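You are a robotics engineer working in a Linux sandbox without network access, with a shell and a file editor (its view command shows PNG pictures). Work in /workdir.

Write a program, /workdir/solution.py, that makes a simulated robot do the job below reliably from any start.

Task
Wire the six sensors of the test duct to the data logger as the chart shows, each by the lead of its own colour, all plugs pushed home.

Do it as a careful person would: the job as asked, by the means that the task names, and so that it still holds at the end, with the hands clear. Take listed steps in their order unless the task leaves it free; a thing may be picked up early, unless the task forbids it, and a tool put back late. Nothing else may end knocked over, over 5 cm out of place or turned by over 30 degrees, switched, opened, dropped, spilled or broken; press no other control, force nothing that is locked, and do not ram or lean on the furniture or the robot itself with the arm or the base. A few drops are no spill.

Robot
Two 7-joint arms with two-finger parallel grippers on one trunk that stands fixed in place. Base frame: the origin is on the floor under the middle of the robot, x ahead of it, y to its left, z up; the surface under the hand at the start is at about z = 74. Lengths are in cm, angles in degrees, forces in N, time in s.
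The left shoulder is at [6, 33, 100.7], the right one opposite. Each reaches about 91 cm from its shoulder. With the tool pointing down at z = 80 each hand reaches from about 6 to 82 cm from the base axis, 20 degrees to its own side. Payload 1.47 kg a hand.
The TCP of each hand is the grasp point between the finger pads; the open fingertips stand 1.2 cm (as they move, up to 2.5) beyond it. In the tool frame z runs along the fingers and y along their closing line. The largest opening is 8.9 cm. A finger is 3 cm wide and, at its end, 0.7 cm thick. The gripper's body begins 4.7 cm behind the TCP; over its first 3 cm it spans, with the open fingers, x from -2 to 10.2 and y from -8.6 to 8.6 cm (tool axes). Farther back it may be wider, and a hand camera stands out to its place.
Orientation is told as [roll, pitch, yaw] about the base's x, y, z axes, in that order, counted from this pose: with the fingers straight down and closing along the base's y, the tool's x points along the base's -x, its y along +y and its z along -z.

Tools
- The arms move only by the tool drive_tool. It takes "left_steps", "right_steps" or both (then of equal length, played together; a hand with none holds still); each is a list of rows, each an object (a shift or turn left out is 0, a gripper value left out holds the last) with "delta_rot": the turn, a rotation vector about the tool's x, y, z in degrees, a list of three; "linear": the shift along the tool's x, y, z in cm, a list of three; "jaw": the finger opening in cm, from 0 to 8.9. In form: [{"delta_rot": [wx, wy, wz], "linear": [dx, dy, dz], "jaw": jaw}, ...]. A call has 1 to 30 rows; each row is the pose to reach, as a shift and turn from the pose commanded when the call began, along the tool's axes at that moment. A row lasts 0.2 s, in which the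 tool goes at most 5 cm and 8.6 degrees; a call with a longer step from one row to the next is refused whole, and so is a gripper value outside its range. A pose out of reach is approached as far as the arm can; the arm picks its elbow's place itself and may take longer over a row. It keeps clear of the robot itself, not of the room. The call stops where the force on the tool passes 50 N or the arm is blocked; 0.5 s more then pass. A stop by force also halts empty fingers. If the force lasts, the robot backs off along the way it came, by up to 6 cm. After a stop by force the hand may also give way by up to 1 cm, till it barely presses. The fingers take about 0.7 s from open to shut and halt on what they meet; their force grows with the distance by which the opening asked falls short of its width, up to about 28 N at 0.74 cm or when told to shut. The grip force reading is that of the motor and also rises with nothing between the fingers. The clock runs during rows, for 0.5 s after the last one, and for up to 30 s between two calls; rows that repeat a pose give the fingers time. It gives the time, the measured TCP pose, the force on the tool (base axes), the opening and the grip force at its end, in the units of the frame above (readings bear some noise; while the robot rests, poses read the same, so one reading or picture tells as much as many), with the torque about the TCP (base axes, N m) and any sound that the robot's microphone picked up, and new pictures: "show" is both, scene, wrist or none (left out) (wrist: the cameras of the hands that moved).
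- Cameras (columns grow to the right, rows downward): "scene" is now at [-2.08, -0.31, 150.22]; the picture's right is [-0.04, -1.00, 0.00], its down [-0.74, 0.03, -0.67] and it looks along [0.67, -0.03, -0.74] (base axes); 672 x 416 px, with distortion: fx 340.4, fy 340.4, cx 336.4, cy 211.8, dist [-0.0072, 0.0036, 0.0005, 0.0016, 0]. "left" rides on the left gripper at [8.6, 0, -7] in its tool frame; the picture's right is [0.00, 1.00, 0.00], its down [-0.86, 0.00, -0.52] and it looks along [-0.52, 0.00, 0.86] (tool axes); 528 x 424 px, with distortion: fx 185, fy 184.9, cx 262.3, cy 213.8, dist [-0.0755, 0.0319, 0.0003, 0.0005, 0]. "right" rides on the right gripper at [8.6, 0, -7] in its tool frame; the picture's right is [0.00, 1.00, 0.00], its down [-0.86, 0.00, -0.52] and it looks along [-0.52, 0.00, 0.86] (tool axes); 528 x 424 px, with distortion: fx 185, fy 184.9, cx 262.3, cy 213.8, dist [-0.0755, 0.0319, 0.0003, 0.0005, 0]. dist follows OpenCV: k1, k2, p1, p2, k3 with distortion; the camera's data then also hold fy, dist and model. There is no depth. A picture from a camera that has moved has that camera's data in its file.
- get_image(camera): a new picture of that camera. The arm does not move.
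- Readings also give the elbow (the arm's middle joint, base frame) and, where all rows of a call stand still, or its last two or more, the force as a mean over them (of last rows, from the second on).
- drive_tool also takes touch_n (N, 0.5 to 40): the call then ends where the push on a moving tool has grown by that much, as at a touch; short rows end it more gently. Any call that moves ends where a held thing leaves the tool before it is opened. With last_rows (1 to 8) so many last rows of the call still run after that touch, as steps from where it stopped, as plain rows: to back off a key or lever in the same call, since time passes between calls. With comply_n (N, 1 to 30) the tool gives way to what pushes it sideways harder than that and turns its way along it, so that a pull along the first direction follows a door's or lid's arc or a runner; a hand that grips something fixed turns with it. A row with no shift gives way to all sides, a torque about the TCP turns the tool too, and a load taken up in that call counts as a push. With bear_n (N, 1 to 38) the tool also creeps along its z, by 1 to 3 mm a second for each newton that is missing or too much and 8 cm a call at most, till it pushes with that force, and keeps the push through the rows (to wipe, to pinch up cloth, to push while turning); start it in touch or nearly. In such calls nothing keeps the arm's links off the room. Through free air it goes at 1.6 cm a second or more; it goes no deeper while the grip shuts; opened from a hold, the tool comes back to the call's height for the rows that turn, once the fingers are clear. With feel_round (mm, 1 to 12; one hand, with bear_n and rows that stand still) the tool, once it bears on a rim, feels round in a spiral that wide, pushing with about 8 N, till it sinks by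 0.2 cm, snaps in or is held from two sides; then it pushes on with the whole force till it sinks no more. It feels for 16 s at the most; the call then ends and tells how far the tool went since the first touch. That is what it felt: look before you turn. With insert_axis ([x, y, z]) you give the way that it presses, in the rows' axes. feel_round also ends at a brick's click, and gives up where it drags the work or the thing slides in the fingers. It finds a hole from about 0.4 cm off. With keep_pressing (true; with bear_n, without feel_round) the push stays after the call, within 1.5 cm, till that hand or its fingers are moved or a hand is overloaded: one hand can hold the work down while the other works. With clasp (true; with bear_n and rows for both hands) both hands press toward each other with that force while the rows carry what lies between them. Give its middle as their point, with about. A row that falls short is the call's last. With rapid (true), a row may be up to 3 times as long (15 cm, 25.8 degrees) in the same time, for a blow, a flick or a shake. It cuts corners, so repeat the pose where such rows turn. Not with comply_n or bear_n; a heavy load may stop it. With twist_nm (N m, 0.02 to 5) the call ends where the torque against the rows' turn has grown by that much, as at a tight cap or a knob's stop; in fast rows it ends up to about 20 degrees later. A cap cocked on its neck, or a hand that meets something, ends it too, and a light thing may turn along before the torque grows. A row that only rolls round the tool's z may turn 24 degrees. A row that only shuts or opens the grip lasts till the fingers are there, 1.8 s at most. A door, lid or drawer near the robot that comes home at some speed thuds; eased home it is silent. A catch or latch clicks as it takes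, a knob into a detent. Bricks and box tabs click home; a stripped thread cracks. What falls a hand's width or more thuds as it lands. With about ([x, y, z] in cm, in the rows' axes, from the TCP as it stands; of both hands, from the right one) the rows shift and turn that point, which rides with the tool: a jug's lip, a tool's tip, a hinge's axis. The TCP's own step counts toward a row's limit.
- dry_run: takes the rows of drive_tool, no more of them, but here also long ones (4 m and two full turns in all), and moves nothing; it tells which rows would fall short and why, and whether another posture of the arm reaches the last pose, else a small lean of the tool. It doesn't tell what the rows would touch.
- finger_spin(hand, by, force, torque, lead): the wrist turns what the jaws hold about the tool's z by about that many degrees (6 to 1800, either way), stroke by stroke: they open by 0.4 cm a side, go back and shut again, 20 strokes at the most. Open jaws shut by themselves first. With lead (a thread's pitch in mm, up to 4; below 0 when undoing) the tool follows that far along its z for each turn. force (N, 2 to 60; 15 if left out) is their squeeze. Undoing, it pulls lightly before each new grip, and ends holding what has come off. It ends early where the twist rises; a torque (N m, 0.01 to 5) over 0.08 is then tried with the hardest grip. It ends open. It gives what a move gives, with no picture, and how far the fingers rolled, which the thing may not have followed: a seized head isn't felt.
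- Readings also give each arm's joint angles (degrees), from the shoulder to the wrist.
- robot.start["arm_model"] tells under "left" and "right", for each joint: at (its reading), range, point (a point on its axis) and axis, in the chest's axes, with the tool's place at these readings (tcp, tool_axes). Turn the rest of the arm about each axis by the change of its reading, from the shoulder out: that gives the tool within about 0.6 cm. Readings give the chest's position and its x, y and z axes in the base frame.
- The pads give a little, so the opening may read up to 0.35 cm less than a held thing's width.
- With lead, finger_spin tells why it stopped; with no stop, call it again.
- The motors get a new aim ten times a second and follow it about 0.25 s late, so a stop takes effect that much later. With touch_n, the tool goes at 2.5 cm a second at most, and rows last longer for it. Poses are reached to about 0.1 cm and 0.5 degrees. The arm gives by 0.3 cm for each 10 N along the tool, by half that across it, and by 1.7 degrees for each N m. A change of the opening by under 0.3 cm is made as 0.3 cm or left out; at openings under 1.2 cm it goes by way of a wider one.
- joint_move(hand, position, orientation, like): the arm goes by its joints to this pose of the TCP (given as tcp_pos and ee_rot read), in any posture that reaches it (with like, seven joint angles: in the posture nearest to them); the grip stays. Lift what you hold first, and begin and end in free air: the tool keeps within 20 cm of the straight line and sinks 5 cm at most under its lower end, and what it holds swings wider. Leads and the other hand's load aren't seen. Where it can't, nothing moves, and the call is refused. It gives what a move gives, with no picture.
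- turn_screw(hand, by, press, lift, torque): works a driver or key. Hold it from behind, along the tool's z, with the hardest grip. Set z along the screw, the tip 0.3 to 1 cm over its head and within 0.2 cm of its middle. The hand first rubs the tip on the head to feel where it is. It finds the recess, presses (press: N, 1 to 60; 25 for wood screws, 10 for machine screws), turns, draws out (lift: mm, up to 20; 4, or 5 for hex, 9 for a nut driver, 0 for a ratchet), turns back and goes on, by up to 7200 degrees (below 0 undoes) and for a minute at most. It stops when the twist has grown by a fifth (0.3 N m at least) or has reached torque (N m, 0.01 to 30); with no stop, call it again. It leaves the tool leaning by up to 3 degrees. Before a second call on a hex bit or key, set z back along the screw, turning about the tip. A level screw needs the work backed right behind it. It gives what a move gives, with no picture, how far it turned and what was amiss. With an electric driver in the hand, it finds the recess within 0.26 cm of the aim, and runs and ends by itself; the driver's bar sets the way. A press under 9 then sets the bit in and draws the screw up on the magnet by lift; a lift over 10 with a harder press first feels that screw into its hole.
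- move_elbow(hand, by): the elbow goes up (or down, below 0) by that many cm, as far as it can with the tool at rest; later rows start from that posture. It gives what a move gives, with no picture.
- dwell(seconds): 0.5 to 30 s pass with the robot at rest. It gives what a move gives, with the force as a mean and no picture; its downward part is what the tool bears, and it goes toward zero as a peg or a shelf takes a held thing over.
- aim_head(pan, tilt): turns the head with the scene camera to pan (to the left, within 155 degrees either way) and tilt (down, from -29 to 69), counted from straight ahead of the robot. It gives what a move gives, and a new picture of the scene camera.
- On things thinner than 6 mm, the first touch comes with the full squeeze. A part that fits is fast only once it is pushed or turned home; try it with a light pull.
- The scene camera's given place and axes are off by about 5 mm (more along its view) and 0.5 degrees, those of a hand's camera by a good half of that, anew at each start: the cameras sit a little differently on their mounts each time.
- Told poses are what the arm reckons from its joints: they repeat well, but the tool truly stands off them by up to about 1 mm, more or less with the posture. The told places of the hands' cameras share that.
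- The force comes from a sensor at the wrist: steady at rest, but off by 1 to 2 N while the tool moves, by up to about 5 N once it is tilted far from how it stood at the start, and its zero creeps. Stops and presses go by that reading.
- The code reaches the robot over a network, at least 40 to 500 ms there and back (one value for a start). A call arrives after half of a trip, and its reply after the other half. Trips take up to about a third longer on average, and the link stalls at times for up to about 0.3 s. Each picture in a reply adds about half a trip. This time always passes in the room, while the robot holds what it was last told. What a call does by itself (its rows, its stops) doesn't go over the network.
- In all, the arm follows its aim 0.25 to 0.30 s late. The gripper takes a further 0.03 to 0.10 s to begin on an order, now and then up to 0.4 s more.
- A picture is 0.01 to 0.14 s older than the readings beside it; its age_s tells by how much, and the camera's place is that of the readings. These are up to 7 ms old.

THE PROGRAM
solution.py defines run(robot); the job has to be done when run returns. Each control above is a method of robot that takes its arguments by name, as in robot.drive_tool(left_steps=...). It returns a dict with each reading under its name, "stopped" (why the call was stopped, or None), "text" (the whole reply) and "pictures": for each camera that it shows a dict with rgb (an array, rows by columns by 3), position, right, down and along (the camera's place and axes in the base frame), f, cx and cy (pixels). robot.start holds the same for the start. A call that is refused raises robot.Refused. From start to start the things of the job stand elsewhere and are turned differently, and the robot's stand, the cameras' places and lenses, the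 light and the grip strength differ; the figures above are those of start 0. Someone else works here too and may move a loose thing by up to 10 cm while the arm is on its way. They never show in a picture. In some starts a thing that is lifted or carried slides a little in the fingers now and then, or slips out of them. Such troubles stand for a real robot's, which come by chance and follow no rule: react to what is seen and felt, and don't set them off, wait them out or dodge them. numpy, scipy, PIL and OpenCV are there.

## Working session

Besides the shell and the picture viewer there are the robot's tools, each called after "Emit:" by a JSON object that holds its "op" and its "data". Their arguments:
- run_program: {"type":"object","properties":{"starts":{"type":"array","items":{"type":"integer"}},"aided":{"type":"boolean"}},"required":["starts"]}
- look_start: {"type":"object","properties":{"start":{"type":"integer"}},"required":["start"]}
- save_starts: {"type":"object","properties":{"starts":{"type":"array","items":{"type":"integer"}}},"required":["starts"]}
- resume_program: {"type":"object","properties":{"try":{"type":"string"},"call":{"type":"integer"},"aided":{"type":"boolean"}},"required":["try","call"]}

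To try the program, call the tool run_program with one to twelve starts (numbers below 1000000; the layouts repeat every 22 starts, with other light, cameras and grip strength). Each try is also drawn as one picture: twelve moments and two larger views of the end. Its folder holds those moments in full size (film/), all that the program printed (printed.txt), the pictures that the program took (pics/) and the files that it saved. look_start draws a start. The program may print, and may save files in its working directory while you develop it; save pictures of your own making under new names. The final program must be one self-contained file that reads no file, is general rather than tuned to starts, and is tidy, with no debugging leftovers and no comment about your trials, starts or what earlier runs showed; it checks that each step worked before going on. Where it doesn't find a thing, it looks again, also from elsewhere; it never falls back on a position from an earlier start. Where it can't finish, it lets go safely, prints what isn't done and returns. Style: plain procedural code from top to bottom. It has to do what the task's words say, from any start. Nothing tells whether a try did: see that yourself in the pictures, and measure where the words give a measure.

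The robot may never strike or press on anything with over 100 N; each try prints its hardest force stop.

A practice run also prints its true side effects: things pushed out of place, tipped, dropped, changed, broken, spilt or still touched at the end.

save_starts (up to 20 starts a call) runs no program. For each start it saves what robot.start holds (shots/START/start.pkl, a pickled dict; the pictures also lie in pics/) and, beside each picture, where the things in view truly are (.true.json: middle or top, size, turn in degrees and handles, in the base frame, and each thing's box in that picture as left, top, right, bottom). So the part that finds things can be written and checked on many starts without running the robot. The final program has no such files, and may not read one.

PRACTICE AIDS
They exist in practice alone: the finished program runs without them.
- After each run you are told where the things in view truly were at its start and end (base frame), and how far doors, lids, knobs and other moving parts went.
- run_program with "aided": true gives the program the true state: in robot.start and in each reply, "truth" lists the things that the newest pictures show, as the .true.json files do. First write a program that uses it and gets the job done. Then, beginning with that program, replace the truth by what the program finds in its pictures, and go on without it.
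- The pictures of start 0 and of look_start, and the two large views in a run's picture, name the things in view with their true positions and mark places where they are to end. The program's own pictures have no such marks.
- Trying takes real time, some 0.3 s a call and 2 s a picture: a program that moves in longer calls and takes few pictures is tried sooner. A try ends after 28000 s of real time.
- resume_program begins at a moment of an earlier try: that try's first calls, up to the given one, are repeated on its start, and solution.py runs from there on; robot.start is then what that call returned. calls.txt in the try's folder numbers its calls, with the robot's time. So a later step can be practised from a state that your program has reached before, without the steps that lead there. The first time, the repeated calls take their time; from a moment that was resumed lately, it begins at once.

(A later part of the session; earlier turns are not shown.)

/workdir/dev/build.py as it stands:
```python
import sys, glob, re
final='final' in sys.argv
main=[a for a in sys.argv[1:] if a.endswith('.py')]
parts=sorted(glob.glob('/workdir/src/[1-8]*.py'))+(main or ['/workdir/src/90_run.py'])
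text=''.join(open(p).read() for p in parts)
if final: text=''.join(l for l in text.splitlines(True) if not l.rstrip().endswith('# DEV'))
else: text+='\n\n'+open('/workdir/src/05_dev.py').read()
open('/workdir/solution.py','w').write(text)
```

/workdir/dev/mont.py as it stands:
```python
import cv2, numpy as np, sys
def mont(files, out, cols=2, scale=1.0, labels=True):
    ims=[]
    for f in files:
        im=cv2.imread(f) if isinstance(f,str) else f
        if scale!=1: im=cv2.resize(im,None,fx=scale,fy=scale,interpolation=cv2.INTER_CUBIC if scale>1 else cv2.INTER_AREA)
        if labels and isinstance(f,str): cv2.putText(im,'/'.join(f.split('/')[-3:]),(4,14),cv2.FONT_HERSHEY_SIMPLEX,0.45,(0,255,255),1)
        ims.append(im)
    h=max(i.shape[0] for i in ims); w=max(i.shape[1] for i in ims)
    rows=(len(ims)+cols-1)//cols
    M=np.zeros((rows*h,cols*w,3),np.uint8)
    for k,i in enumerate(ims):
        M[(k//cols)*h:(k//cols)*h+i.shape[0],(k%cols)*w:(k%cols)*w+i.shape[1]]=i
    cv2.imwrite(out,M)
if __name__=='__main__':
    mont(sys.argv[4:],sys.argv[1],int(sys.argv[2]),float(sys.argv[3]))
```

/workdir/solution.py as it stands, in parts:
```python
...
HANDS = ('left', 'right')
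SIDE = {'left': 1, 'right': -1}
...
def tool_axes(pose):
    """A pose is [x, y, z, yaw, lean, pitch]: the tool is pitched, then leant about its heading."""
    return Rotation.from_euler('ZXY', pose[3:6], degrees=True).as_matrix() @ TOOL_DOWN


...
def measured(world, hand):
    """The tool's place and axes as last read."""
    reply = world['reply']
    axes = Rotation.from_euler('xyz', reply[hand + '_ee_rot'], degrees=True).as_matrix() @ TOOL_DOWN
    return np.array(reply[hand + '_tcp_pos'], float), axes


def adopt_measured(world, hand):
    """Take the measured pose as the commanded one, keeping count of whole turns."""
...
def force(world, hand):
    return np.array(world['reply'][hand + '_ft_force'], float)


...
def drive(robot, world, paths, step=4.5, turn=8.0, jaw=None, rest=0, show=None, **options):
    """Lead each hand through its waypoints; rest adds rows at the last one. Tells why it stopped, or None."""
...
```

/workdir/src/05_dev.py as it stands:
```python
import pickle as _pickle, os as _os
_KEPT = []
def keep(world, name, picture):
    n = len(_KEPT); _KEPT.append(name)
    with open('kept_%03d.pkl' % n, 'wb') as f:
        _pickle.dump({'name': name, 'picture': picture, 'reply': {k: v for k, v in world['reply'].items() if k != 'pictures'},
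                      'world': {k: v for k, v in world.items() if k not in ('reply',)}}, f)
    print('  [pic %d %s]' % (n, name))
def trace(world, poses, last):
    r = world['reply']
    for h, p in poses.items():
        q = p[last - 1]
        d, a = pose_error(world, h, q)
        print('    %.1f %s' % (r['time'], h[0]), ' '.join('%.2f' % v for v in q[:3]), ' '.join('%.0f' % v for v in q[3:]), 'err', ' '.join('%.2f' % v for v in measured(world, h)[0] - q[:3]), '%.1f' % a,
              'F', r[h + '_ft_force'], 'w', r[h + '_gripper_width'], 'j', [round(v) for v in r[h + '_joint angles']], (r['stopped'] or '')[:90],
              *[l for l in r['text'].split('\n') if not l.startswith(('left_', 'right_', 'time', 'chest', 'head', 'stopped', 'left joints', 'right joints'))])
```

View /tmp/a.png

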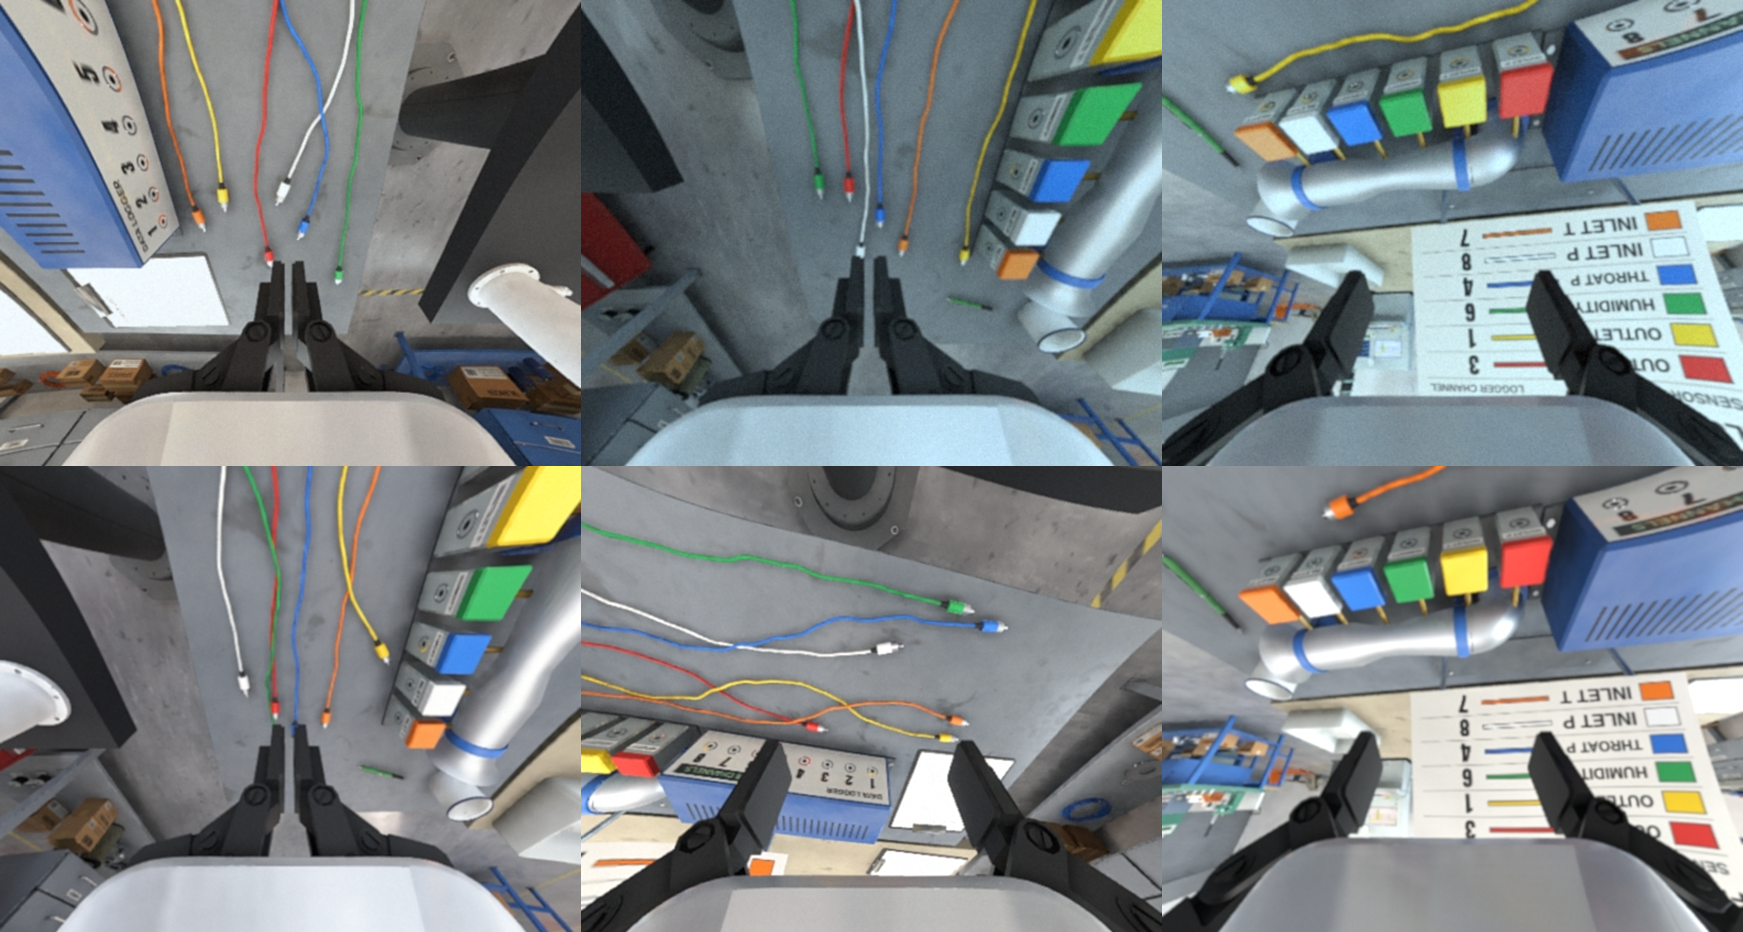

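View /tmp/b.png

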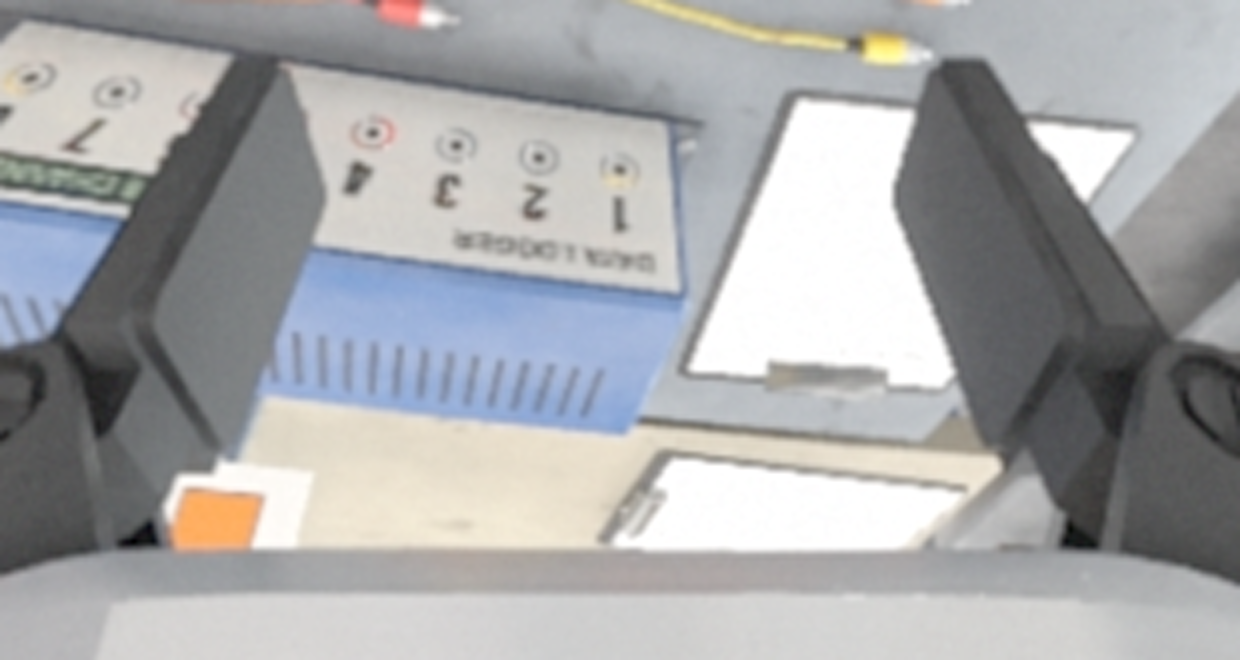

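```bash
cd /workdir; cat > dev/probe.py <<'E'


def run(robot):
    world = {'reply': robot.start, 'pose': {hand: np.zeros(6) for hand in HANDS}}
    for hand in HANDS:
        adopt_measured(world, hand)
    drive(robot, world, {'left': [[50, 10, 100, 90, 0, 0]], 'right': [[50, -22, 104, 90 - 360 + 360 - 180, 0, 0]]}, jaw=2.4)
    drive(robot, world, {'left': [[45, 0, 112, 0, 0, 0]], 'right': [[45, -42, 104, -60, 0, 0]]}, jaw=2.4)
    robot.aim_head(pan=0, tilt=35)
    drive(robot, world, {'left': [[45, 0, 112, 90, 0, 0]]}, show='scene')
    for yaw, lean, pitch, back in ((90, 0, -5, 9), (90, 10, -5, 7), (90, 20, -5, 6), (90, 27, -5, 5), (90, 38, -5, 4), (50, 0, -5, 9), (50, 12, -10, 7), (10, 0, 0, 6), (10, 0, -10, 5), (10, 0, -20, 4)):
        for sign in (1,):
            goals = {}
            for h, y in (('left', 14), ('right', -21)):
                pose = np.array([70.58 - back, y, 0, yaw * SIDE[h], -lean * SIDE[h], pitch])
                A = tool_axes(pose)
                pose[2] = 74.7 - min((A @ [x, yy, 2.5])[2] for x in (-1.5, 1.5) for yy in (-1.9, 1.9))
                pose[0] -= (A @ [0, 0, 2.0])[0]
                goals[h] = pose
            drive(robot, world, {h: [world['pose'][h] + [-3, 0, 3, 0, 0, 0], goals[h] + [-3, 0, 3, 0, 0, 0], goals[h]] for h in HANDS})
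            for h in HANDS:
                drive(robot, world, {h: [goals[h] + [back - 0.5, 0, 0, 0, 0, 0]]}, step=0.3, touch_n=2)
                p, A = measured(world, h)
                print('RESULT', h, yaw, lean, pitch, 'z', p[2], 'grip point from face %.2f' % (70.58 - (p + A @ [0, 0, 2.0])[0]), force(world, h), world['reply'][h + '_wrist_torque'], bool(world['reply']['stopped']))
    print('.\n' * 300)
E
python3 dev/build.py dev/probe.py; python3 -c "
import solution as s, numpy as np
print(s.tool_axes(np.array([0,0,0,90,-20,0.])).round(2)[:,2], s.tool_axes(np.array([0,0,0,90,20,0.])).round(2)[:,2])"
```

```text
[ 0.34 -0.   -0.94] [-0.34  0.   -0.94]
```

```bash
cd /workdir; ls; ls src dev runs; cat src/10_base.py src/20_motion.py
```

```text
dev
pics
runs
shots
solution.py
src
start0
dev:
arm.py
base0.py
base1.py
build.py
cam.py
kept.py
mont.py
probe.py
survey.py

runs:
003_start0
004_start0
005_start0
006_start11
006_start14
006_start17
006_start4

src:
05_dev.py
10_base.py
20_motion.py
30_rig.py
"""Wire six duct sensors to a data logger, each by the lead of its colour, as the chart shows."""
import cv2
import numpy as np
from scipy.ndimage import map_coordinates
from scipy.optimize import least_squares, linear_sum_assignment
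from scipy.spatial.transform import Rotation

HANDS = ('left', 'right')
SIDE = {'left': 1, 'right': -1}
UP = np.array([0.0, 0.0, 1.0])
TOOL_DOWN = np.diag([-1.0, 1.0, -1.0])

# The equipment, in cm. The rig's frame has its origin on the bench under the logger's last socket,
# its first axis into the front panels, its second to the left and its third up.
BENCH_Z = 74.0
SOCKET_HEIGHT = 5.0
SOCKET_LEFT = np.r_[4.2 * np.arange(7, -1, -1), -8.9 - 6.0 * np.arange(6)]
CHANNELS = 8
LOGGER_TOP, SENSOR_TOP = 12.0, 10.0


# ---------------------------------------------------------------- geometry and cameras

def heading(yaw):
    return np.array([np.cos(np.radians(yaw)), np.sin(np.radians(yaw)), 0.0])


def turned(yaw):
    return Rotation.from_euler('z', yaw, degrees=True).as_matrix()


def wrap(angle):
    return (angle + 180.0) % 360.0 - 180.0


def tool_axes(pose):
    """A pose is [x, y, z, yaw, lean, pitch]: the tool is pitched, then leant about its heading."""
    return Rotation.from_euler('ZXY', pose[3:6], degrees=True).as_matrix() @ TOOL_DOWN


def rig_to_base(rig, points):
    """A rig is [x, y, z, yaw] of its frame."""
    return np.asarray(points, float) @ turned(rig[3]).T + rig[:3]


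def base_to_rig(rig, points):
    return (np.asarray(points, float) - rig[:3]) @ turned(rig[3])


def camera(picture, mount=np.zeros(6)):
    """The picture's camera, corrected for how it really sits on its mount."""
    axes = np.column_stack([picture['right'], picture['down'], picture['along']])
    return {'rgb': picture['rgb'], 'position': picture['position'] + axes @ mount[:3],
            'axes': axes @ Rotation.from_rotvec(mount[3:], degrees=True).as_matrix(),
            'f': (picture['f'], picture.get('fy', picture['f'])), 'centre': (picture['cx'], picture['cy']),
            'dist': picture.get('dist', np.zeros(5))}


def project(cam, points):
    """Pixel of each point; far outside the picture for a point that isn't in front of the camera."""
    q = (np.asarray(points, float) - cam['position']) @ cam['axes']
    depth = np.maximum(q[..., 2], 1e-3)
    x, y = np.clip(q[..., 0] / depth, -3, 3), np.clip(q[..., 1] / depth, -3, 3)
    k1, k2, p1, p2, k3 = cam['dist']
    r2 = x * x + y * y
    gain = 1 + r2 * (k1 + r2 * (k2 + r2 * k3))
    u = cam['f'][0] * (x * gain + 2 * p1 * x * y + p2 * (r2 + 2 * x * x)) + cam['centre'][0]
    v = cam['f'][1] * (y * gain + p1 * (r2 + 2 * y * y) + 2 * p2 * x * y) + cam['centre'][1]
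    return np.where(((q[..., 2] > 0.5) & (r2 < 6))[..., None], np.stack([u, v], -1), -1000.0)


def in_picture(cam, pixels, margin=2):
    rows, columns = cam['rgb'].shape[:2]
    u, v = pixels[..., 0], pixels[..., 1]
    return (u > margin) & (u < columns - 1 - margin) & (v > margin) & (v < rows - 1 - margin)


def sample(image, pixels):
    """The image's values at these pixels, interpolated."""
    planes = np.atleast_3d(image).astype(np.float32)
    values = [map_coordinates(planes[..., k], [pixels[..., 1], pixels[..., 0]], order=1, mode='nearest')
              for k in range(planes.shape[2])]
    return np.stack(values, -1) if image.ndim == 3 else values[0]


def plane_points(corner, across, down, width, height, cell):
    columns, rows = np.meshgrid(np.arange(round(width / cell) + 1), np.arange(round(height / cell) + 1))
    return corner + cell * (columns[..., None] * np.asarray(across) + rows[..., None] * np.asarray(down))


def rectify(cam, points):
    """What the camera shows at a grid of points, and where it shows anything."""
    pixels = project(cam, points).astype(np.float32)
    image = cv2.remap(cam['rgb'].astype(np.float32), pixels[..., 0], pixels[..., 1], cv2.INTER_CUBIC,
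                      borderMode=cv2.BORDER_REPLICATE)
    return np.clip(image, 0, 255), in_picture(cam, pixels)


def chroma(rgb):
    return rgb.max(-1) - rgb.min(-1)


# ---------------------------------------------------------------- moving the arms

def measured(world, hand):
    """The tool's place and axes as last read."""
    reply = world['reply']
    axes = Rotation.from_euler('xyz', reply[hand + '_ee_rot'], degrees=True).as_matrix() @ TOOL_DOWN
    return np.array(reply[hand + '_tcp_pos'], float), axes


def adopt_measured(world, hand):
    """Take the measured pose as the commanded one, keeping count of whole turns."""
    place, axes = measured(world, hand)
    angles = Rotation.from_matrix(axes @ TOOL_DOWN).as_euler('ZXY', degrees=True)
    before = world['pose'][hand][3]
    angles[0] = before + wrap(angles[0] - before)
    world['pose'][hand] = np.r_[place, angles]


def force(world, hand):
    return np.array(world['reply'][hand + '_ft_force'], float)


def pose_error(world, hand, pose):
    place, axes = measured(world, hand)
    turn = np.degrees(Rotation.from_matrix(axes.T @ tool_axes(pose)).magnitude())
    return np.linalg.norm(place - pose[:3]), turn


def subdivide(start, waypoints, step, turn):
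    poses = []
    for goal in waypoints:
        angle = np.linalg.norm(goal[3:] - start[3:])
        count = max(1, int(np.ceil(max(np.linalg.norm(goal[:3] - start[:3]) / step, angle / turn) - 1e-6)))
        poses += [start + (goal - start) * k / count for k in range(1, count + 1)]
        start = goal
    return poses


def as_rows(start, poses, jaw=None):
    axes = tool_axes(start)
    rows = []
    for pose in poses:
        row = {'linear': (axes.T @ (pose[:3] - start[:3])).tolist(),
               'delta_rot': Rotation.from_matrix(axes.T @ tool_axes(pose)).as_rotvec(degrees=True).tolist()}
        if jaw is not None:
            row['jaw'] = float(jaw)
        rows.append(row)
    return rows


def drive(robot, world, paths, step=4.5, turn=8.0, jaw=None, rest=0, show=None, **options):
    """Lead each hand through its waypoints; rest adds rows at the last one. Tells why it stopped, or None."""
    poses = {hand: subdivide(world['pose'][hand], [np.array(p, float) for p in path], step, turn)
             for hand, path in paths.items()}
    count = max(len(p) for p in poses.values()) + rest
    poses = {hand: p + p[-1:] * (count - len(p)) for hand, p in poses.items()}
    first = 0
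    while first < count:
        last = min(count, first + 30)
        while any(abs(q[3] - world['pose'][hand][3]) > 160 for hand, p in poses.items() for q in p[first:last]):
            last -= 1
        call = {hand + '_steps': as_rows(world['pose'][hand], p[first:last], jaw) for hand, p in poses.items()}
        if show and last == count:
            call['show'] = show
        world['reply'] = robot.drive_tool(**call, **options)
        for hand, p in poses.items():
            world['pose'][hand] = p[last - 1].copy()
            if world['reply']['stopped']:
                adopt_measured(world, hand)
        trace(world, poses, last)  # DEV
        if world['reply']['stopped']:
            return world['reply']['stopped']
        first = last
    return None


def look(robot, world, name):
    """The newest picture of this camera; a new one if the last reply brought none."""
    picture = world['reply'].get('pictures', {}).get(name)
    if picture is None:
        picture = robot.get_image(camera=name)['pictures'][name]
    keep(world, name, picture)  # DEV
    return picture
```

```bash
cd /workdir; cat src/30_rig.py src/05_dev.py dev/build.py dev/probe.py dev/survey.py dev/kept.py
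```

```text
# ---------------------------------------------------------------- finding the logger and the sensors

def find_rig_roughly(picture):
    """Fit the row of coloured sensor caps and the logger's blue lid to the head camera's picture."""
    cam = camera(picture)
    rgb = cv2.GaussianBlur(cam['rgb'].astype(np.float32), (0, 0), 0.7)
    vivid = chroma(rgb) / (rgb.max(-1) + 40)
    blue = np.clip((rgb[..., 2] - rgb[..., 0]) / (rgb.max(-1) + 40), 0, 0.3)
    bright = rgb.max(-1) / np.percentile(rgb.max(-1), 90)
    sensors = SOCKET_LEFT[CHANNELS:]
    caps = np.array([[[depth, left + side, SENSOR_TOP] for depth in (0.7, 2.7) for side in (-1.2, 0, 1.2)]
                     for left in sensors])
    gaps = np.array([[0.7, left - 3, SENSOR_TOP] for left in np.r_[sensors[0] + 6, sensors]])
    lid = np.array([[depth, left, LOGGER_TOP] for depth in (1.5, 5) for left in np.linspace(-1.5, 31, 8)])
    beside = np.array([[3, 34.5, LOGGER_TOP], [-2, 5, LOGGER_TOP], [-2, 15, LOGGER_TOP], [-2, 25, LOGGER_TOP]])

    def score(places, yaw):
        def at(image, points):
            pixels = project(cam, places[:, None] + points.reshape(-1, 3) @ turned(yaw).T)
            return (sample(image, pixels) * in_picture(cam, pixels)).reshape((-1,) + points.shape[:-1])
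        colours = np.sort(at(vivid, caps).mean(2), 1)[:, 1:].mean(1)
        return (colours - at(vivid, gaps).mean(1) + at(blue, lid).mean(1) - at(blue, beside).mean(1)
                + 0.3 * (at(bright, caps).mean(2).min(1) - at(bright, gaps).mean(1)))

    best, value = np.array([68.0, 0.0, BENCH_Z, 0.0]), 0.0
    for span, cell, yaws in ((30, 1.0, np.arange(-20, 21, 2.5)), (1.5, 0.2, np.arange(-3, 3.1, 0.5))):
        places = plane_points(best[:3] - [span * 0.7, span, 0], [1, 0, 0], [0, 1, 0],
                              1.4 * span, 2 * span, cell).reshape(-1, 3)
        yaws = yaws + best[3]
        scores = np.array([score(places, yaw) for yaw in yaws])
        turn, place = np.unravel_index(scores.argmax(), scores.shape)
        best, value = np.r_[places[place], yaws[turn]], scores.max()
    print('rough', best.round(2), round(float(value), 2))  # DEV
    return best if value > 0.45 else None


def socket_points(rig):
    return rig_to_base(rig, [[0, left, SOCKET_HEIGHT] for left in SOCKET_LEFT])


def hidden_by_hand(cam, points, jaw):
    """Whether the hand's own fingers or body may stand between its camera and these points."""
    q = (points - cam['position']) @ cam['axes']
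    x, y = q[..., 0] / np.maximum(q[..., 2], 1e-3), q[..., 1] / np.maximum(q[..., 2], 1e-3)
    outer = np.interp(y, [0.1, 0.42, 0.5, 0.8, 1.0], [0.12, 0.22, 0.33, 0.75, 1.1]) + 0.075 * jaw
    inner = np.interp(y, [0.1, 0.4, 0.9], [0.036, 0.042, 0.05]) * jaw - 0.05
    return (y > 0.72) | ((y > 0.07) & (np.abs(x) < outer) & (np.abs(x) > inner))


HOLE_CELL = 0.05


def hole_map(cam, rig):
    """How much each spot of the panels' plane looks like a small dark hole."""
    points = rig_to_base(rig, plane_points(np.array([0, 34, SOCKET_HEIGHT + 3]), [0, -1, 0], [0, 0, -1],
                                           78, 6, HOLE_CELL))
    image, seen = rectify(cam, points)
    grey = cv2.GaussianBlur(image.mean(-1), (0, 0), 0.14 / HOLE_CELL)
    ring = [np.roll(grey, (round(11 * np.sin(a)), round(11 * np.cos(a))), (0, 1))
            for a in np.arange(12) * np.pi / 6]
    ring = np.sort(ring, 0)
    holes = np.clip((ring[1:5].mean(0) - grey) / (ring.mean(0) + 10), 0, 1)
    return points, grey, holes * cv2.erode(seen.astype(np.uint8), np.ones((25, 25), np.uint8))


def find_holes(cam, rig, jaw, reach):
    """Pixels of the sockets' holes, by socket number, looked for within reach (cm) of where rig has them."""
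    points, grey, holes = hole_map(cam, rig)
    sockets = socket_points(rig)
    sight = sockets - cam['position']
    distance = np.linalg.norm(sight, axis=1)
    usable = (in_picture(cam, project(cam, sockets), 12) & ~hidden_by_hand(cam, sockets, jaw)
              & (sight @ heading(rig[3]) > 0.4 * distance) & (distance < 36))
    numbers = np.flatnonzero(usable)
    if len(numbers) < 2:
        return {}
    columns = (34 - SOCKET_LEFT[numbers]) / HOLE_CELL
    middle, offsets = columns.mean(), columns - columns.mean()
    wide = cv2.GaussianBlur(cv2.dilate(holes, np.ones((5, 5), np.uint8)), (0, 0), 1.5)
    span = np.arange(-reach, reach + 0.01, 0.1)
    shifts = np.stack(np.meshgrid(span / HOLE_CELL, span[np.abs(span) < 1.6] / HOLE_CELL), -1).reshape(-1, 1, 2)
    best = (0.0, None)
    for scale in 1 + np.linspace(-0.05, 0.05, 13) * reach:
        for slope in np.linspace(-0.02, 0.02, 7) * reach:
            spots = shifts + np.stack([middle + scale * offsets, 3 / HOLE_CELL + slope * offsets], -1)
            scores = sample(wide, spots).mean(1)
            if scores.max() > best[0]:
                best = (scores.max(), spots[scores.argmax()])
    if best[0] < 0.12:
        return {}
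    found = {}
    for number, (column, row) in zip(numbers, np.round(best[1]).astype(int)):
        if not (16 <= column < holes.shape[1] - 16 and 16 <= row < holes.shape[0] - 16):
            continue
        window = holes[row - 5:row + 6, column - 5:column + 6]
        if window.max() < max(0.12, 0.4 * best[0]):
            continue
        down, across = np.unravel_index(window.argmax(), window.shape)
        row, column = row + down - 5, column + across - 5
        patch = grey[row - 8:row + 9, column - 8:column + 9]
        weight = np.clip(patch.min() + 0.55 * (np.percentile(patch, 70) - patch.min()) - patch, 0, None)
        spot = np.tensordot(weight, points[row - 8:row + 9, column - 8:column + 9], 2) / weight.sum()
        found[number] = project(cam, spot)
    return found


def fit_rig(pictures, sightings, rig, mount):
    """The rig's pose and the camera's seat on its mount that best explain the holes seen."""
    def misfit(x):
        errors = [(project(camera(picture, x[4:]), socket_points(x[:4])[list(holes)])
                   - np.array(list(holes.values()))).ravel() / 0.25
                  for picture, holes in zip(pictures, sightings) if holes]
        errors = np.concatenate(errors)
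        errors = np.sign(errors) * np.sqrt(2 * (np.sqrt(1 + errors ** 2) - 1))
        return np.r_[errors, x[4:] / [0.25, 0.25, 0.5, 0.3, 0.3, 0.3], (x[2] - BENCH_Z) / 0.3]
    fit = least_squares(misfit, np.r_[rig, mount])
    return fit.x[:4], fit.x[4:], float(np.sqrt(np.mean(fit.fun[:-7] ** 2)))


def calibrate(pictures, rig, jaw):
    """The rig as one arm reckons it and that arm's camera mount, or None if too few holes show."""
    mount = np.zeros(6)
    sightings = []
    for picture in pictures:
        sightings.append(find_holes(camera(picture, mount), rig, jaw, 1.2 if any(sightings) else 2.4))
        if any(sightings):
            rig, mount, _ = fit_rig(pictures, sightings, rig, mount)
    sightings = [find_holes(camera(picture, mount), rig, jaw, 0.4) for picture in pictures]
    if sum(len(holes) >= 2 for holes in sightings) < 3:
        return None
    rig, mount, misfit = fit_rig(pictures, sightings, rig, mount)
    print('calibrated', rig.round(2), mount.round(2), [len(s) for s in sightings], round(misfit, 2))  # DEV
    return (rig, mount) if misfit < 1.6 else None
import pickle as _pickle, os as _os
_KEPT = []
def keep(world, name, picture):
    n = len(_KEPT); _KEPT.append(name)
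    with open('kept_%03d.pkl' % n, 'wb') as f:
        _pickle.dump({'name': name, 'picture': picture, 'reply': {k: v for k, v in world['reply'].items() if k != 'pictures'},
                      'world': {k: v for k, v in world.items() if k not in ('reply',)}}, f)
    print('  [pic %d %s]' % (n, name))
def trace(world, poses, last):
    r = world['reply']
    for h, p in poses.items():
        q = p[last - 1]
        d, a = pose_error(world, h, q)
        print('    %.1f %s' % (r['time'], h[0]), ' '.join('%.2f' % v for v in q[:3]), ' '.join('%.0f' % v for v in q[3:]), 'err', ' '.join('%.2f' % v for v in measured(world, h)[0] - q[:3]), '%.1f' % a,
              'F', r[h + '_ft_force'], 'w', r[h + '_gripper_width'], 'j', [round(v) for v in r[h + '_joint angles']], (r['stopped'] or '')[:90],
              *[l for l in r['text'].split('\n') if not l.startswith(('left_', 'right_', 'time', 'chest', 'head', 'stopped', 'left joints', 'right joints'))])
import sys, glob, re
final='final' in sys.argv
main=[a for a in sys.argv[1:] if a.endswith('.py')]
parts=sorted(glob.glob('/workdir/src/[1-8]*.py'))+(main or ['/workdir/src/90_run.py'])
text=''.join(open(p).read() for p in parts)
if final: text=''.join(l for l in text.splitlines(True) if not l.rstrip().endswith('# DEV'))
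else: text+='\n\n'+open('/workdir/src/05_dev.py').read()
open('/workdir/solution.py','w').write(text)


def run(robot):
    world = {'reply': robot.start, 'pose': {hand: np.zeros(6) for hand in HANDS}}
    for hand in HANDS:
        adopt_measured(world, hand)
    drive(robot, world, {'left': [[50, 10, 100, 90, 0, 0]], 'right': [[50, -22, 104, 90 - 360 + 360 - 180, 0, 0]]}, jaw=2.4)
    drive(robot, world, {'left': [[45, 0, 112, 0, 0, 0]], 'right': [[45, -42, 104, -60, 0, 0]]}, jaw=2.4)
    robot.aim_head(pan=0, tilt=35)
    drive(robot, world, {'left': [[45, 0, 112, 90, 0, 0]]}, show='scene')
    for yaw, lean, pitch, back in ((90, 0, -5, 9), (90, 10, -5, 7), (90, 20, -5, 6), (90, 27, -5, 5), (90, 38, -5, 4), (50, 0, -5, 9), (50, 12, -10, 7), (10, 0, 0, 6), (10, 0, -10, 5), (10, 0, -20, 4)):
        for sign in (1,):
            goals = {}
            for h, y in (('left', 14), ('right', -21)):
                pose = np.array([70.58 - back, y, 0, yaw * SIDE[h], -lean * SIDE[h], pitch])
                A = tool_axes(pose)
                pose[2] = 74.7 - min((A @ [x, yy, 2.5])[2] for x in (-1.5, 1.5) for yy in (-1.9, 1.9))
                pose[0] -= (A @ [0, 0, 2.0])[0]
                goals[h] = pose
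            drive(robot, world, {h: [world['pose'][h] + [-3, 0, 3, 0, 0, 0], goals[h] + [-3, 0, 3, 0, 0, 0], goals[h]] for h in HANDS})
            for h in HANDS:
                drive(robot, world, {h: [goals[h] + [back - 0.5, 0, 0, 0, 0, 0]]}, step=0.3, touch_n=2)
                p, A = measured(world, h)
                print('RESULT', h, yaw, lean, pitch, 'z', p[2], 'grip point from face %.2f' % (70.58 - (p + A @ [0, 0, 2.0])[0]), force(world, h), world['reply'][h + '_wrist_torque'], bool(world['reply']['stopped']))
    print('.\n' * 300)


def rig_pose(rig, back, left, height, yaw=0.0, pitch=0.0, lean=0.0):
    return np.r_[rig_to_base(rig, [-back, left, height]), rig[3] + yaw, lean, pitch]


def run(robot):
    world = {'reply': robot.start, 'pose': {hand: np.zeros(6) for hand in HANDS}}
    for hand in HANDS:
        adopt_measured(world, hand)
    drive(robot, world, {h: [[34, 52 * SIDE[h], 106, 60 * SIDE[h], 0, 0]] for h in HANDS}, show='scene')
    rig = find_rig_roughly(look(robot, world, 'scene'))
    if rig is None:
        return
    drive(robot, world, {h: [rig_pose(rig, 18, {'left': 24, 'right': -30}[h], 24, 90 * SIDE[h])] for h in HANDS}, jaw=0.5, show='wrist')
    pics = {h: [] for h in HANDS}
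    for h in HANDS: look(robot, world, h)
    mid = {'left': 14.7, 'right': -22}
    for back, height, yaw, pitch, off in ((12, 17, 12, -25, 0), (9, 14, 55, -10, 0), (6, 11.5, 12, -10, -4), (7, 11.5, 25, -12, 5)):
        drive(robot, world, {h: [rig_pose(rig, back, mid[h] + off * SIDE[h], height, yaw * SIDE[h], pitch)] for h in HANDS}, show='wrist')
        for h in HANDS:
            pics[h].append(look(robot, world, h))
    cal = {h: calibrate(pics[h], rig, 0.5) for h in HANDS}
    drive(robot, world, {'left': [rig_pose(rig, 20, 24, 24, 10)], 'right': [rig_pose(rig, 8, -17, 24, -10, -20), rig_pose(rig, -2, -17, 29, -10, -30)]}, jaw=8.9, show='wrist')
    for h in HANDS: look(robot, world, h)
    for h, left, yaw in (('right', -38.9, -90), ('left', 29.4, 90)):
        for lean in (0,):
            p = [rig_pose(rig, 18, left, 24, yaw), rig_pose(rig, 18, left, 6, yaw), rig_pose(rig, 8, left, 9, 0, -5, lean), rig_pose(rig, 2.5, left, 7, 0, -5, lean)]
            t = robot.dry_run(**{h + '_steps': as_rows(world['pose'][h], p)})
            print(h, lean, {k: v for k, v in t.items()})
import pickle,glob,sys,cv2,numpy as np
sys.path.insert(0,'/workdir/dev'); sys.path.insert(0,'/workdir')
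from mont import mont
def K(run,n): return pickle.load(open(glob.glob(f'/workdir/runs/{run}*/kept_{n:03d}.pkl')[0] if not run.startswith('/') else f'{run}/kept_{n:03d}.pkl','rb'))
def bgr(k): return k['picture']['rgb'][:,:,::-1].copy()
```

Emit:
{"op": "run_program", "data": {"starts": [0], "aided": true}}

```text
start 0: the program ran to its end; ended at 86 s after 34 calls; force stops 0; side effects: none; picture: runs/007_start0/film.png
truly, at the start (base frame, cm): red lead middle [46.0, 1.2, 74.4]; red plug middle [49.2, 36.8, 74.7], turned -4.0 degrees; red plug middle [43.5, -34.4, 74.7], turned 180.0 degrees; yellow lead middle [64.9, -3.9, 74.3]; yellow plug middle [66.5, 32.6, 74.7], turned 178.0 degrees; yellow plug middle [63.3, -40.5, 74.7], turned -3.0 degrees; green lead middle [44.6, -13.7, 74.3]; green plug middle [41.7, 22.9, 74.7], turned 0.0 degrees; green plug middle [47.7, -50.5, 74.7], turned -178.0 degrees; blue lead middle [47.9, -0.8, 74.4]; blue plug middle [41.9, 34.1, 74.7], turned -174.0 degrees; blue plug middle [54.9, -35.4, 74.7], turned 18.0 degrees; white lead middle [50.2, -9.2, 74.3]; white plug middle [51.4, 27.2, 74.7], turned -3.0 degrees; white plug middle [49.0, -45.5, 74.7], turned -4.0 degrees; orange lead middle [57.2, -5.2, 74.3]
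truly, at the end (base frame, cm): red lead middle [46.0, 1.2, 74.4]; red plug middle [49.2, 36.8, 74.7], turned -4.0 degrees; red plug middle [43.5, -34.4, 74.7], turned 180.0 degrees; yellow lead middle [64.8, -4.0, 74.3]; yellow plug middle [66.2, 32.6, 74.7], turned -2.0 degrees; yellow plug middle [63.0, -40.5, 74.7], turned 177.0 degrees; green lead middle [44.6, -13.7, 74.3]; green plug middle [41.7, 22.9, 74.7], turned 0.0 degrees; green plug middle [47.7, -50.5, 74.7], turned -178.0 degrees; blue lead middle [47.9, -0.8, 74.4]; blue plug middle [41.9, 34.1, 74.7], turned -174.0 degrees; blue plug middle [54.9, -35.4, 74.7], turned 18.0 degrees; white lead middle [50.2, -9.2, 74.3]; white plug middle [51.4, 27.2, 74.7], turned -3.0 degrees; white plug middle [49.0, -45.5, 74.7], turned -4.0 degrees; orange lead middle [57.2, -5.2, 74.3]
: the force on the tool changed by as much as was asked; the
RESULT right 10 0 0 z 77.16 grip point from face 2.85 [0.2 0.1 0.2] [-0.01, 0.03, 0.0] True
    73.8 l 65.24 14.00 77.42 10 0 -10 err -0.01 0.03 0.16 0.1 F [-0.5, 0.4, -0.3] w 2.37 j [10, 38, 10, 99, -19, 36, -138] 
    73.8 r 65.24 -21.00 77.42 -10 0 -10 err -0.05 0.05 -0.02 0.3 F [-0.1, 0.1, 0.2] w 2.39 j [1, 36, 12, 104, -20, 33, -143] 
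    76.8 l 69.74 14.00 77.42 10 0 -10 err -1.42 0.00 0.12 0.1 F [-1.0, 0.2, 0.1] w 2.37 j [10, 43, 10, 90, -18, 39, -140] stopped in row 12 (left hand): the force on the tool changed by as much as was asked; the 
RESULT left 10 0 -10 z 77.54 grip point from face 1.92 [-1.   0.2  0.1] [-0.06, -0.03, -0.02] True
    79.8 r 69.74 -21.00 77.42 -10 0 -10 err -1.41 0.03 0.01 0.3 F [-0.7, 0.0, 0.5] w 2.39 j [1, 41, 13, 96, -20, 37, -145] stopped in row 12 (right hand): the force on the tool changed by as much as was asked; the
RESULT right 10 0 -10 z 77.43 grip point from face 1.92 [-0.7  0.   0.5] [0.01, -0.01, 0.0] True
    81.4 l 65.91 14.00 77.56 10 0 -20 err -0.06 0.02 0.01 0.2 F [0.0, 0.0, -0.4] w 2.37 j [15, 36, 4, 106, -30, 23, -126] 
    81.4 r 65.91 -21.00 77.56 -10 0 -20 err -0.07 0.01 -0.07 0.1 F [0.1, 0.1, 0.1] w 2.39 j [6, 33, 6, 111, -31, 19, -132] 
    83.8 l 69.41 14.00 77.56 10 0 -20 err -1.43 0.00 0.04 0.3 F [-0.6, 0.5, 0.3] w 2.37 j [14, 39, 4, 101, -29, 25, -128] stopped in row 9 (left hand): the force on the tool changed by as much as was asked; the c
RESULT left 10 0 -20 z 77.6 grip point from face 1.92 [-0.6  0.5  0.3] [-0.03, 0.03, -0.01] True
    86.2 r 69.41 -21.00 77.56 -10 0 -20 err -1.44 -0.03 -0.08 0.1 F [-0.5, -0.1, 0.2] w 2.37 j [5, 36, 7, 106, -30, 22, -134] stopped in row 9 (right hand): the force on the tool changed by as much as was asked; the 
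RESULT right 10 0 -20 z 77.48 grip point from face 1.94 [-0.5 -0.1  0.2] [-0.04, 0.03, -0.01] True
.
.
.
.
.
.
.
.
.
.
.
.
.
.
.
.
.
.
.
.
.
.
.
.
.
.
.
.
.
.
.
.
.
.
.
.
.
.
.
.
.
.
.
.
.
.
.
.
.
.
.
.
.
.
.
.
.
.
.
.
.
.
.
.
.
.
.
.
.
.
.
.
.
.
.
.
.
.
.
.
.
.
.
.
.
.
.
.
.
.
.
.
.
.
.
.
.
.
.
.
.
.
.
.
.
.
.
.
.
.
.
.
.
.
.
.
.
.
.
.
.
.
.
.
.
.
.
.
.
.
.
.
.
.
.
.
.
.
.
.
.
.
.
.
.
.
.
.
.
.
.
.
.
.
.
.
.
.
.
.
.
.
.
.
.
.
.
.
.
.
.
.
.
.
.
.
.
.
.
.
.
.
.
.
.
.
.
.
.
.
.
.
.
.
.
.
.
.
.
.
.
.
.
.
.
.
.
.
.
.
.
.
.
.
.
.
.
.
.
.
.
.
.
.
.
.
.
.
.
.
.
.
.
.
.
.
.
.
.
.
.
.
.
.
.
.
.
.
.
.
.
.
.
.
.
.
.
.
.
.
.
.
.
.
.
.
.
.
.
.
.
.
.
.
.
.
.
.
.
.
.
.
.
.
.
.
.
.
.
.
.
.
.
.
.
.
.
.
.
.
```

```bash
cd /workdir; grep RESULT runs/007_start0/printed.txt | cut -c1-150; ls runs/007_start0/pics
```

```text
RESULT left 90 0 -5 z 77.39 grip point from face 6.36 [-0.4 -0.2  0.1] [0.01, -0.03, -0.02] True
RESULT right 90 0 -5 z 77.3 grip point from face 6.37 [-0.8  0.2  0.5] [-0.03, -0.09, -0.01] True
RESULT left 90 10 -5 z 77.61 grip point from face 5.16 [-0.4 -0.1  0. ] [0.0, -0.04, -0.01] True
RESULT right 90 10 -5 z 77.67 grip point from face 5.23 [-0.6  0.2  0.3] [-0.02, -0.07, 0.0] True
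RESULT left 90 20 -5 z 77.84 grip point from face 3.82 [-0.6 -0.3  0. ] [0.04, -0.01, 0.02] True
RESULT right 90 20 -5 z 77.75 grip point from face 3.68 [-0.6  0.1  0.6] [0.0, -0.08, 0.0] True
RESULT left 90 27 -5 z 77.93 grip point from face 2.77 [-1.3  0.2  0.7] [-0.04, -0.1, 0.0] True
RESULT right 90 27 -5 z 77.87 grip point from face 2.28 [-1.3 -0.1  1.2] [0.03, -0.11, 0.01] True
RESULT left 90 38 -5 z 77.89 grip point from face 1.92 [-1.2 -0.5  0.1] [0.01, -0.07, 0.01] True
RESULT right 90 38 -5 z 77.87 grip point from face 1.96 [-1.1  0.2  1.1] [-0.02, 0.02, -0.01] True
RESULT left 50 0 -5 z 77.34 grip point from face 4.93 [-1.2  0.1  0.7] [-0.01, -0.12, -0.03] True
RESULT right 50 0 -5 z 77.34 grip point from face 4.90 [-0.7  0.1  0.4] [-0.01, -0.05, 0.03] True
RESULT left 50 12 -10 z 77.71 grip point from face 3.43 [ 0.1 -0.2  0.1] [0.04, 0.03, 0.01] True
RESULT right 50 12 -10 z 77.73 grip point from face 3.16 [-1.6 -1.   1.1] [0.1, -0.13, 0.02] True
RESULT left 10 0 0 z 77.08 grip point from face 5.74 [-0.4  0.  -0.1] [0.01, -0.06, -0.01] True
RESULT right 10 0 0 z 77.16 grip point from face 2.85 [0.2 0.1 0.2] [-0.01, 0.03, 0.0] True
RESULT left 10 0 -10 z 77.54 grip point from face 1.92 [-1.   0.2  0.1] [-0.06, -0.03, -0.02] True
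RESULT right 10 0 -10 z 77.43 grip point from face 1.92 [-0.7  0.   0.5] [0.01, -0.01, 0.0] True
RESULT left 10 0 -20 z 77.6 grip point from face 1.92 [-0.6  0.5  0.3] [-0.03, 0.03, -0.01] True
RESULT right 10 0 -20 z 77.48 grip point from face 1.94 [-0.5 -0.1  0.2] [-0.04, 0.03, -0.01] True
000_left.json
000_left.png
000_right.json
000_right.png
000_scene.json
000_scene.png
004_scene.json
004_scene.png
005_scene.json
005_scene.png
```

```bash
cd /workdir; python3 -c "
import cv2
a=cv2.imread('runs/007_start0/pics/005_scene.png'); print(a.shape)
b=cv2.imread('runs/007_start0/pics/004_scene.png')
import numpy as np
cv2.imwrite('/tmp/v.png',np.vstack([cv2.resize(a,None,fx=1.5,fy=1.5,interpolation=cv2.INTER_CUBIC),cv2.resize(b,None,fx=1.5,fy=1.5,interpolation=cv2.INTER_CUBIC)]))"
```

```text
(416, 672, 3)
```

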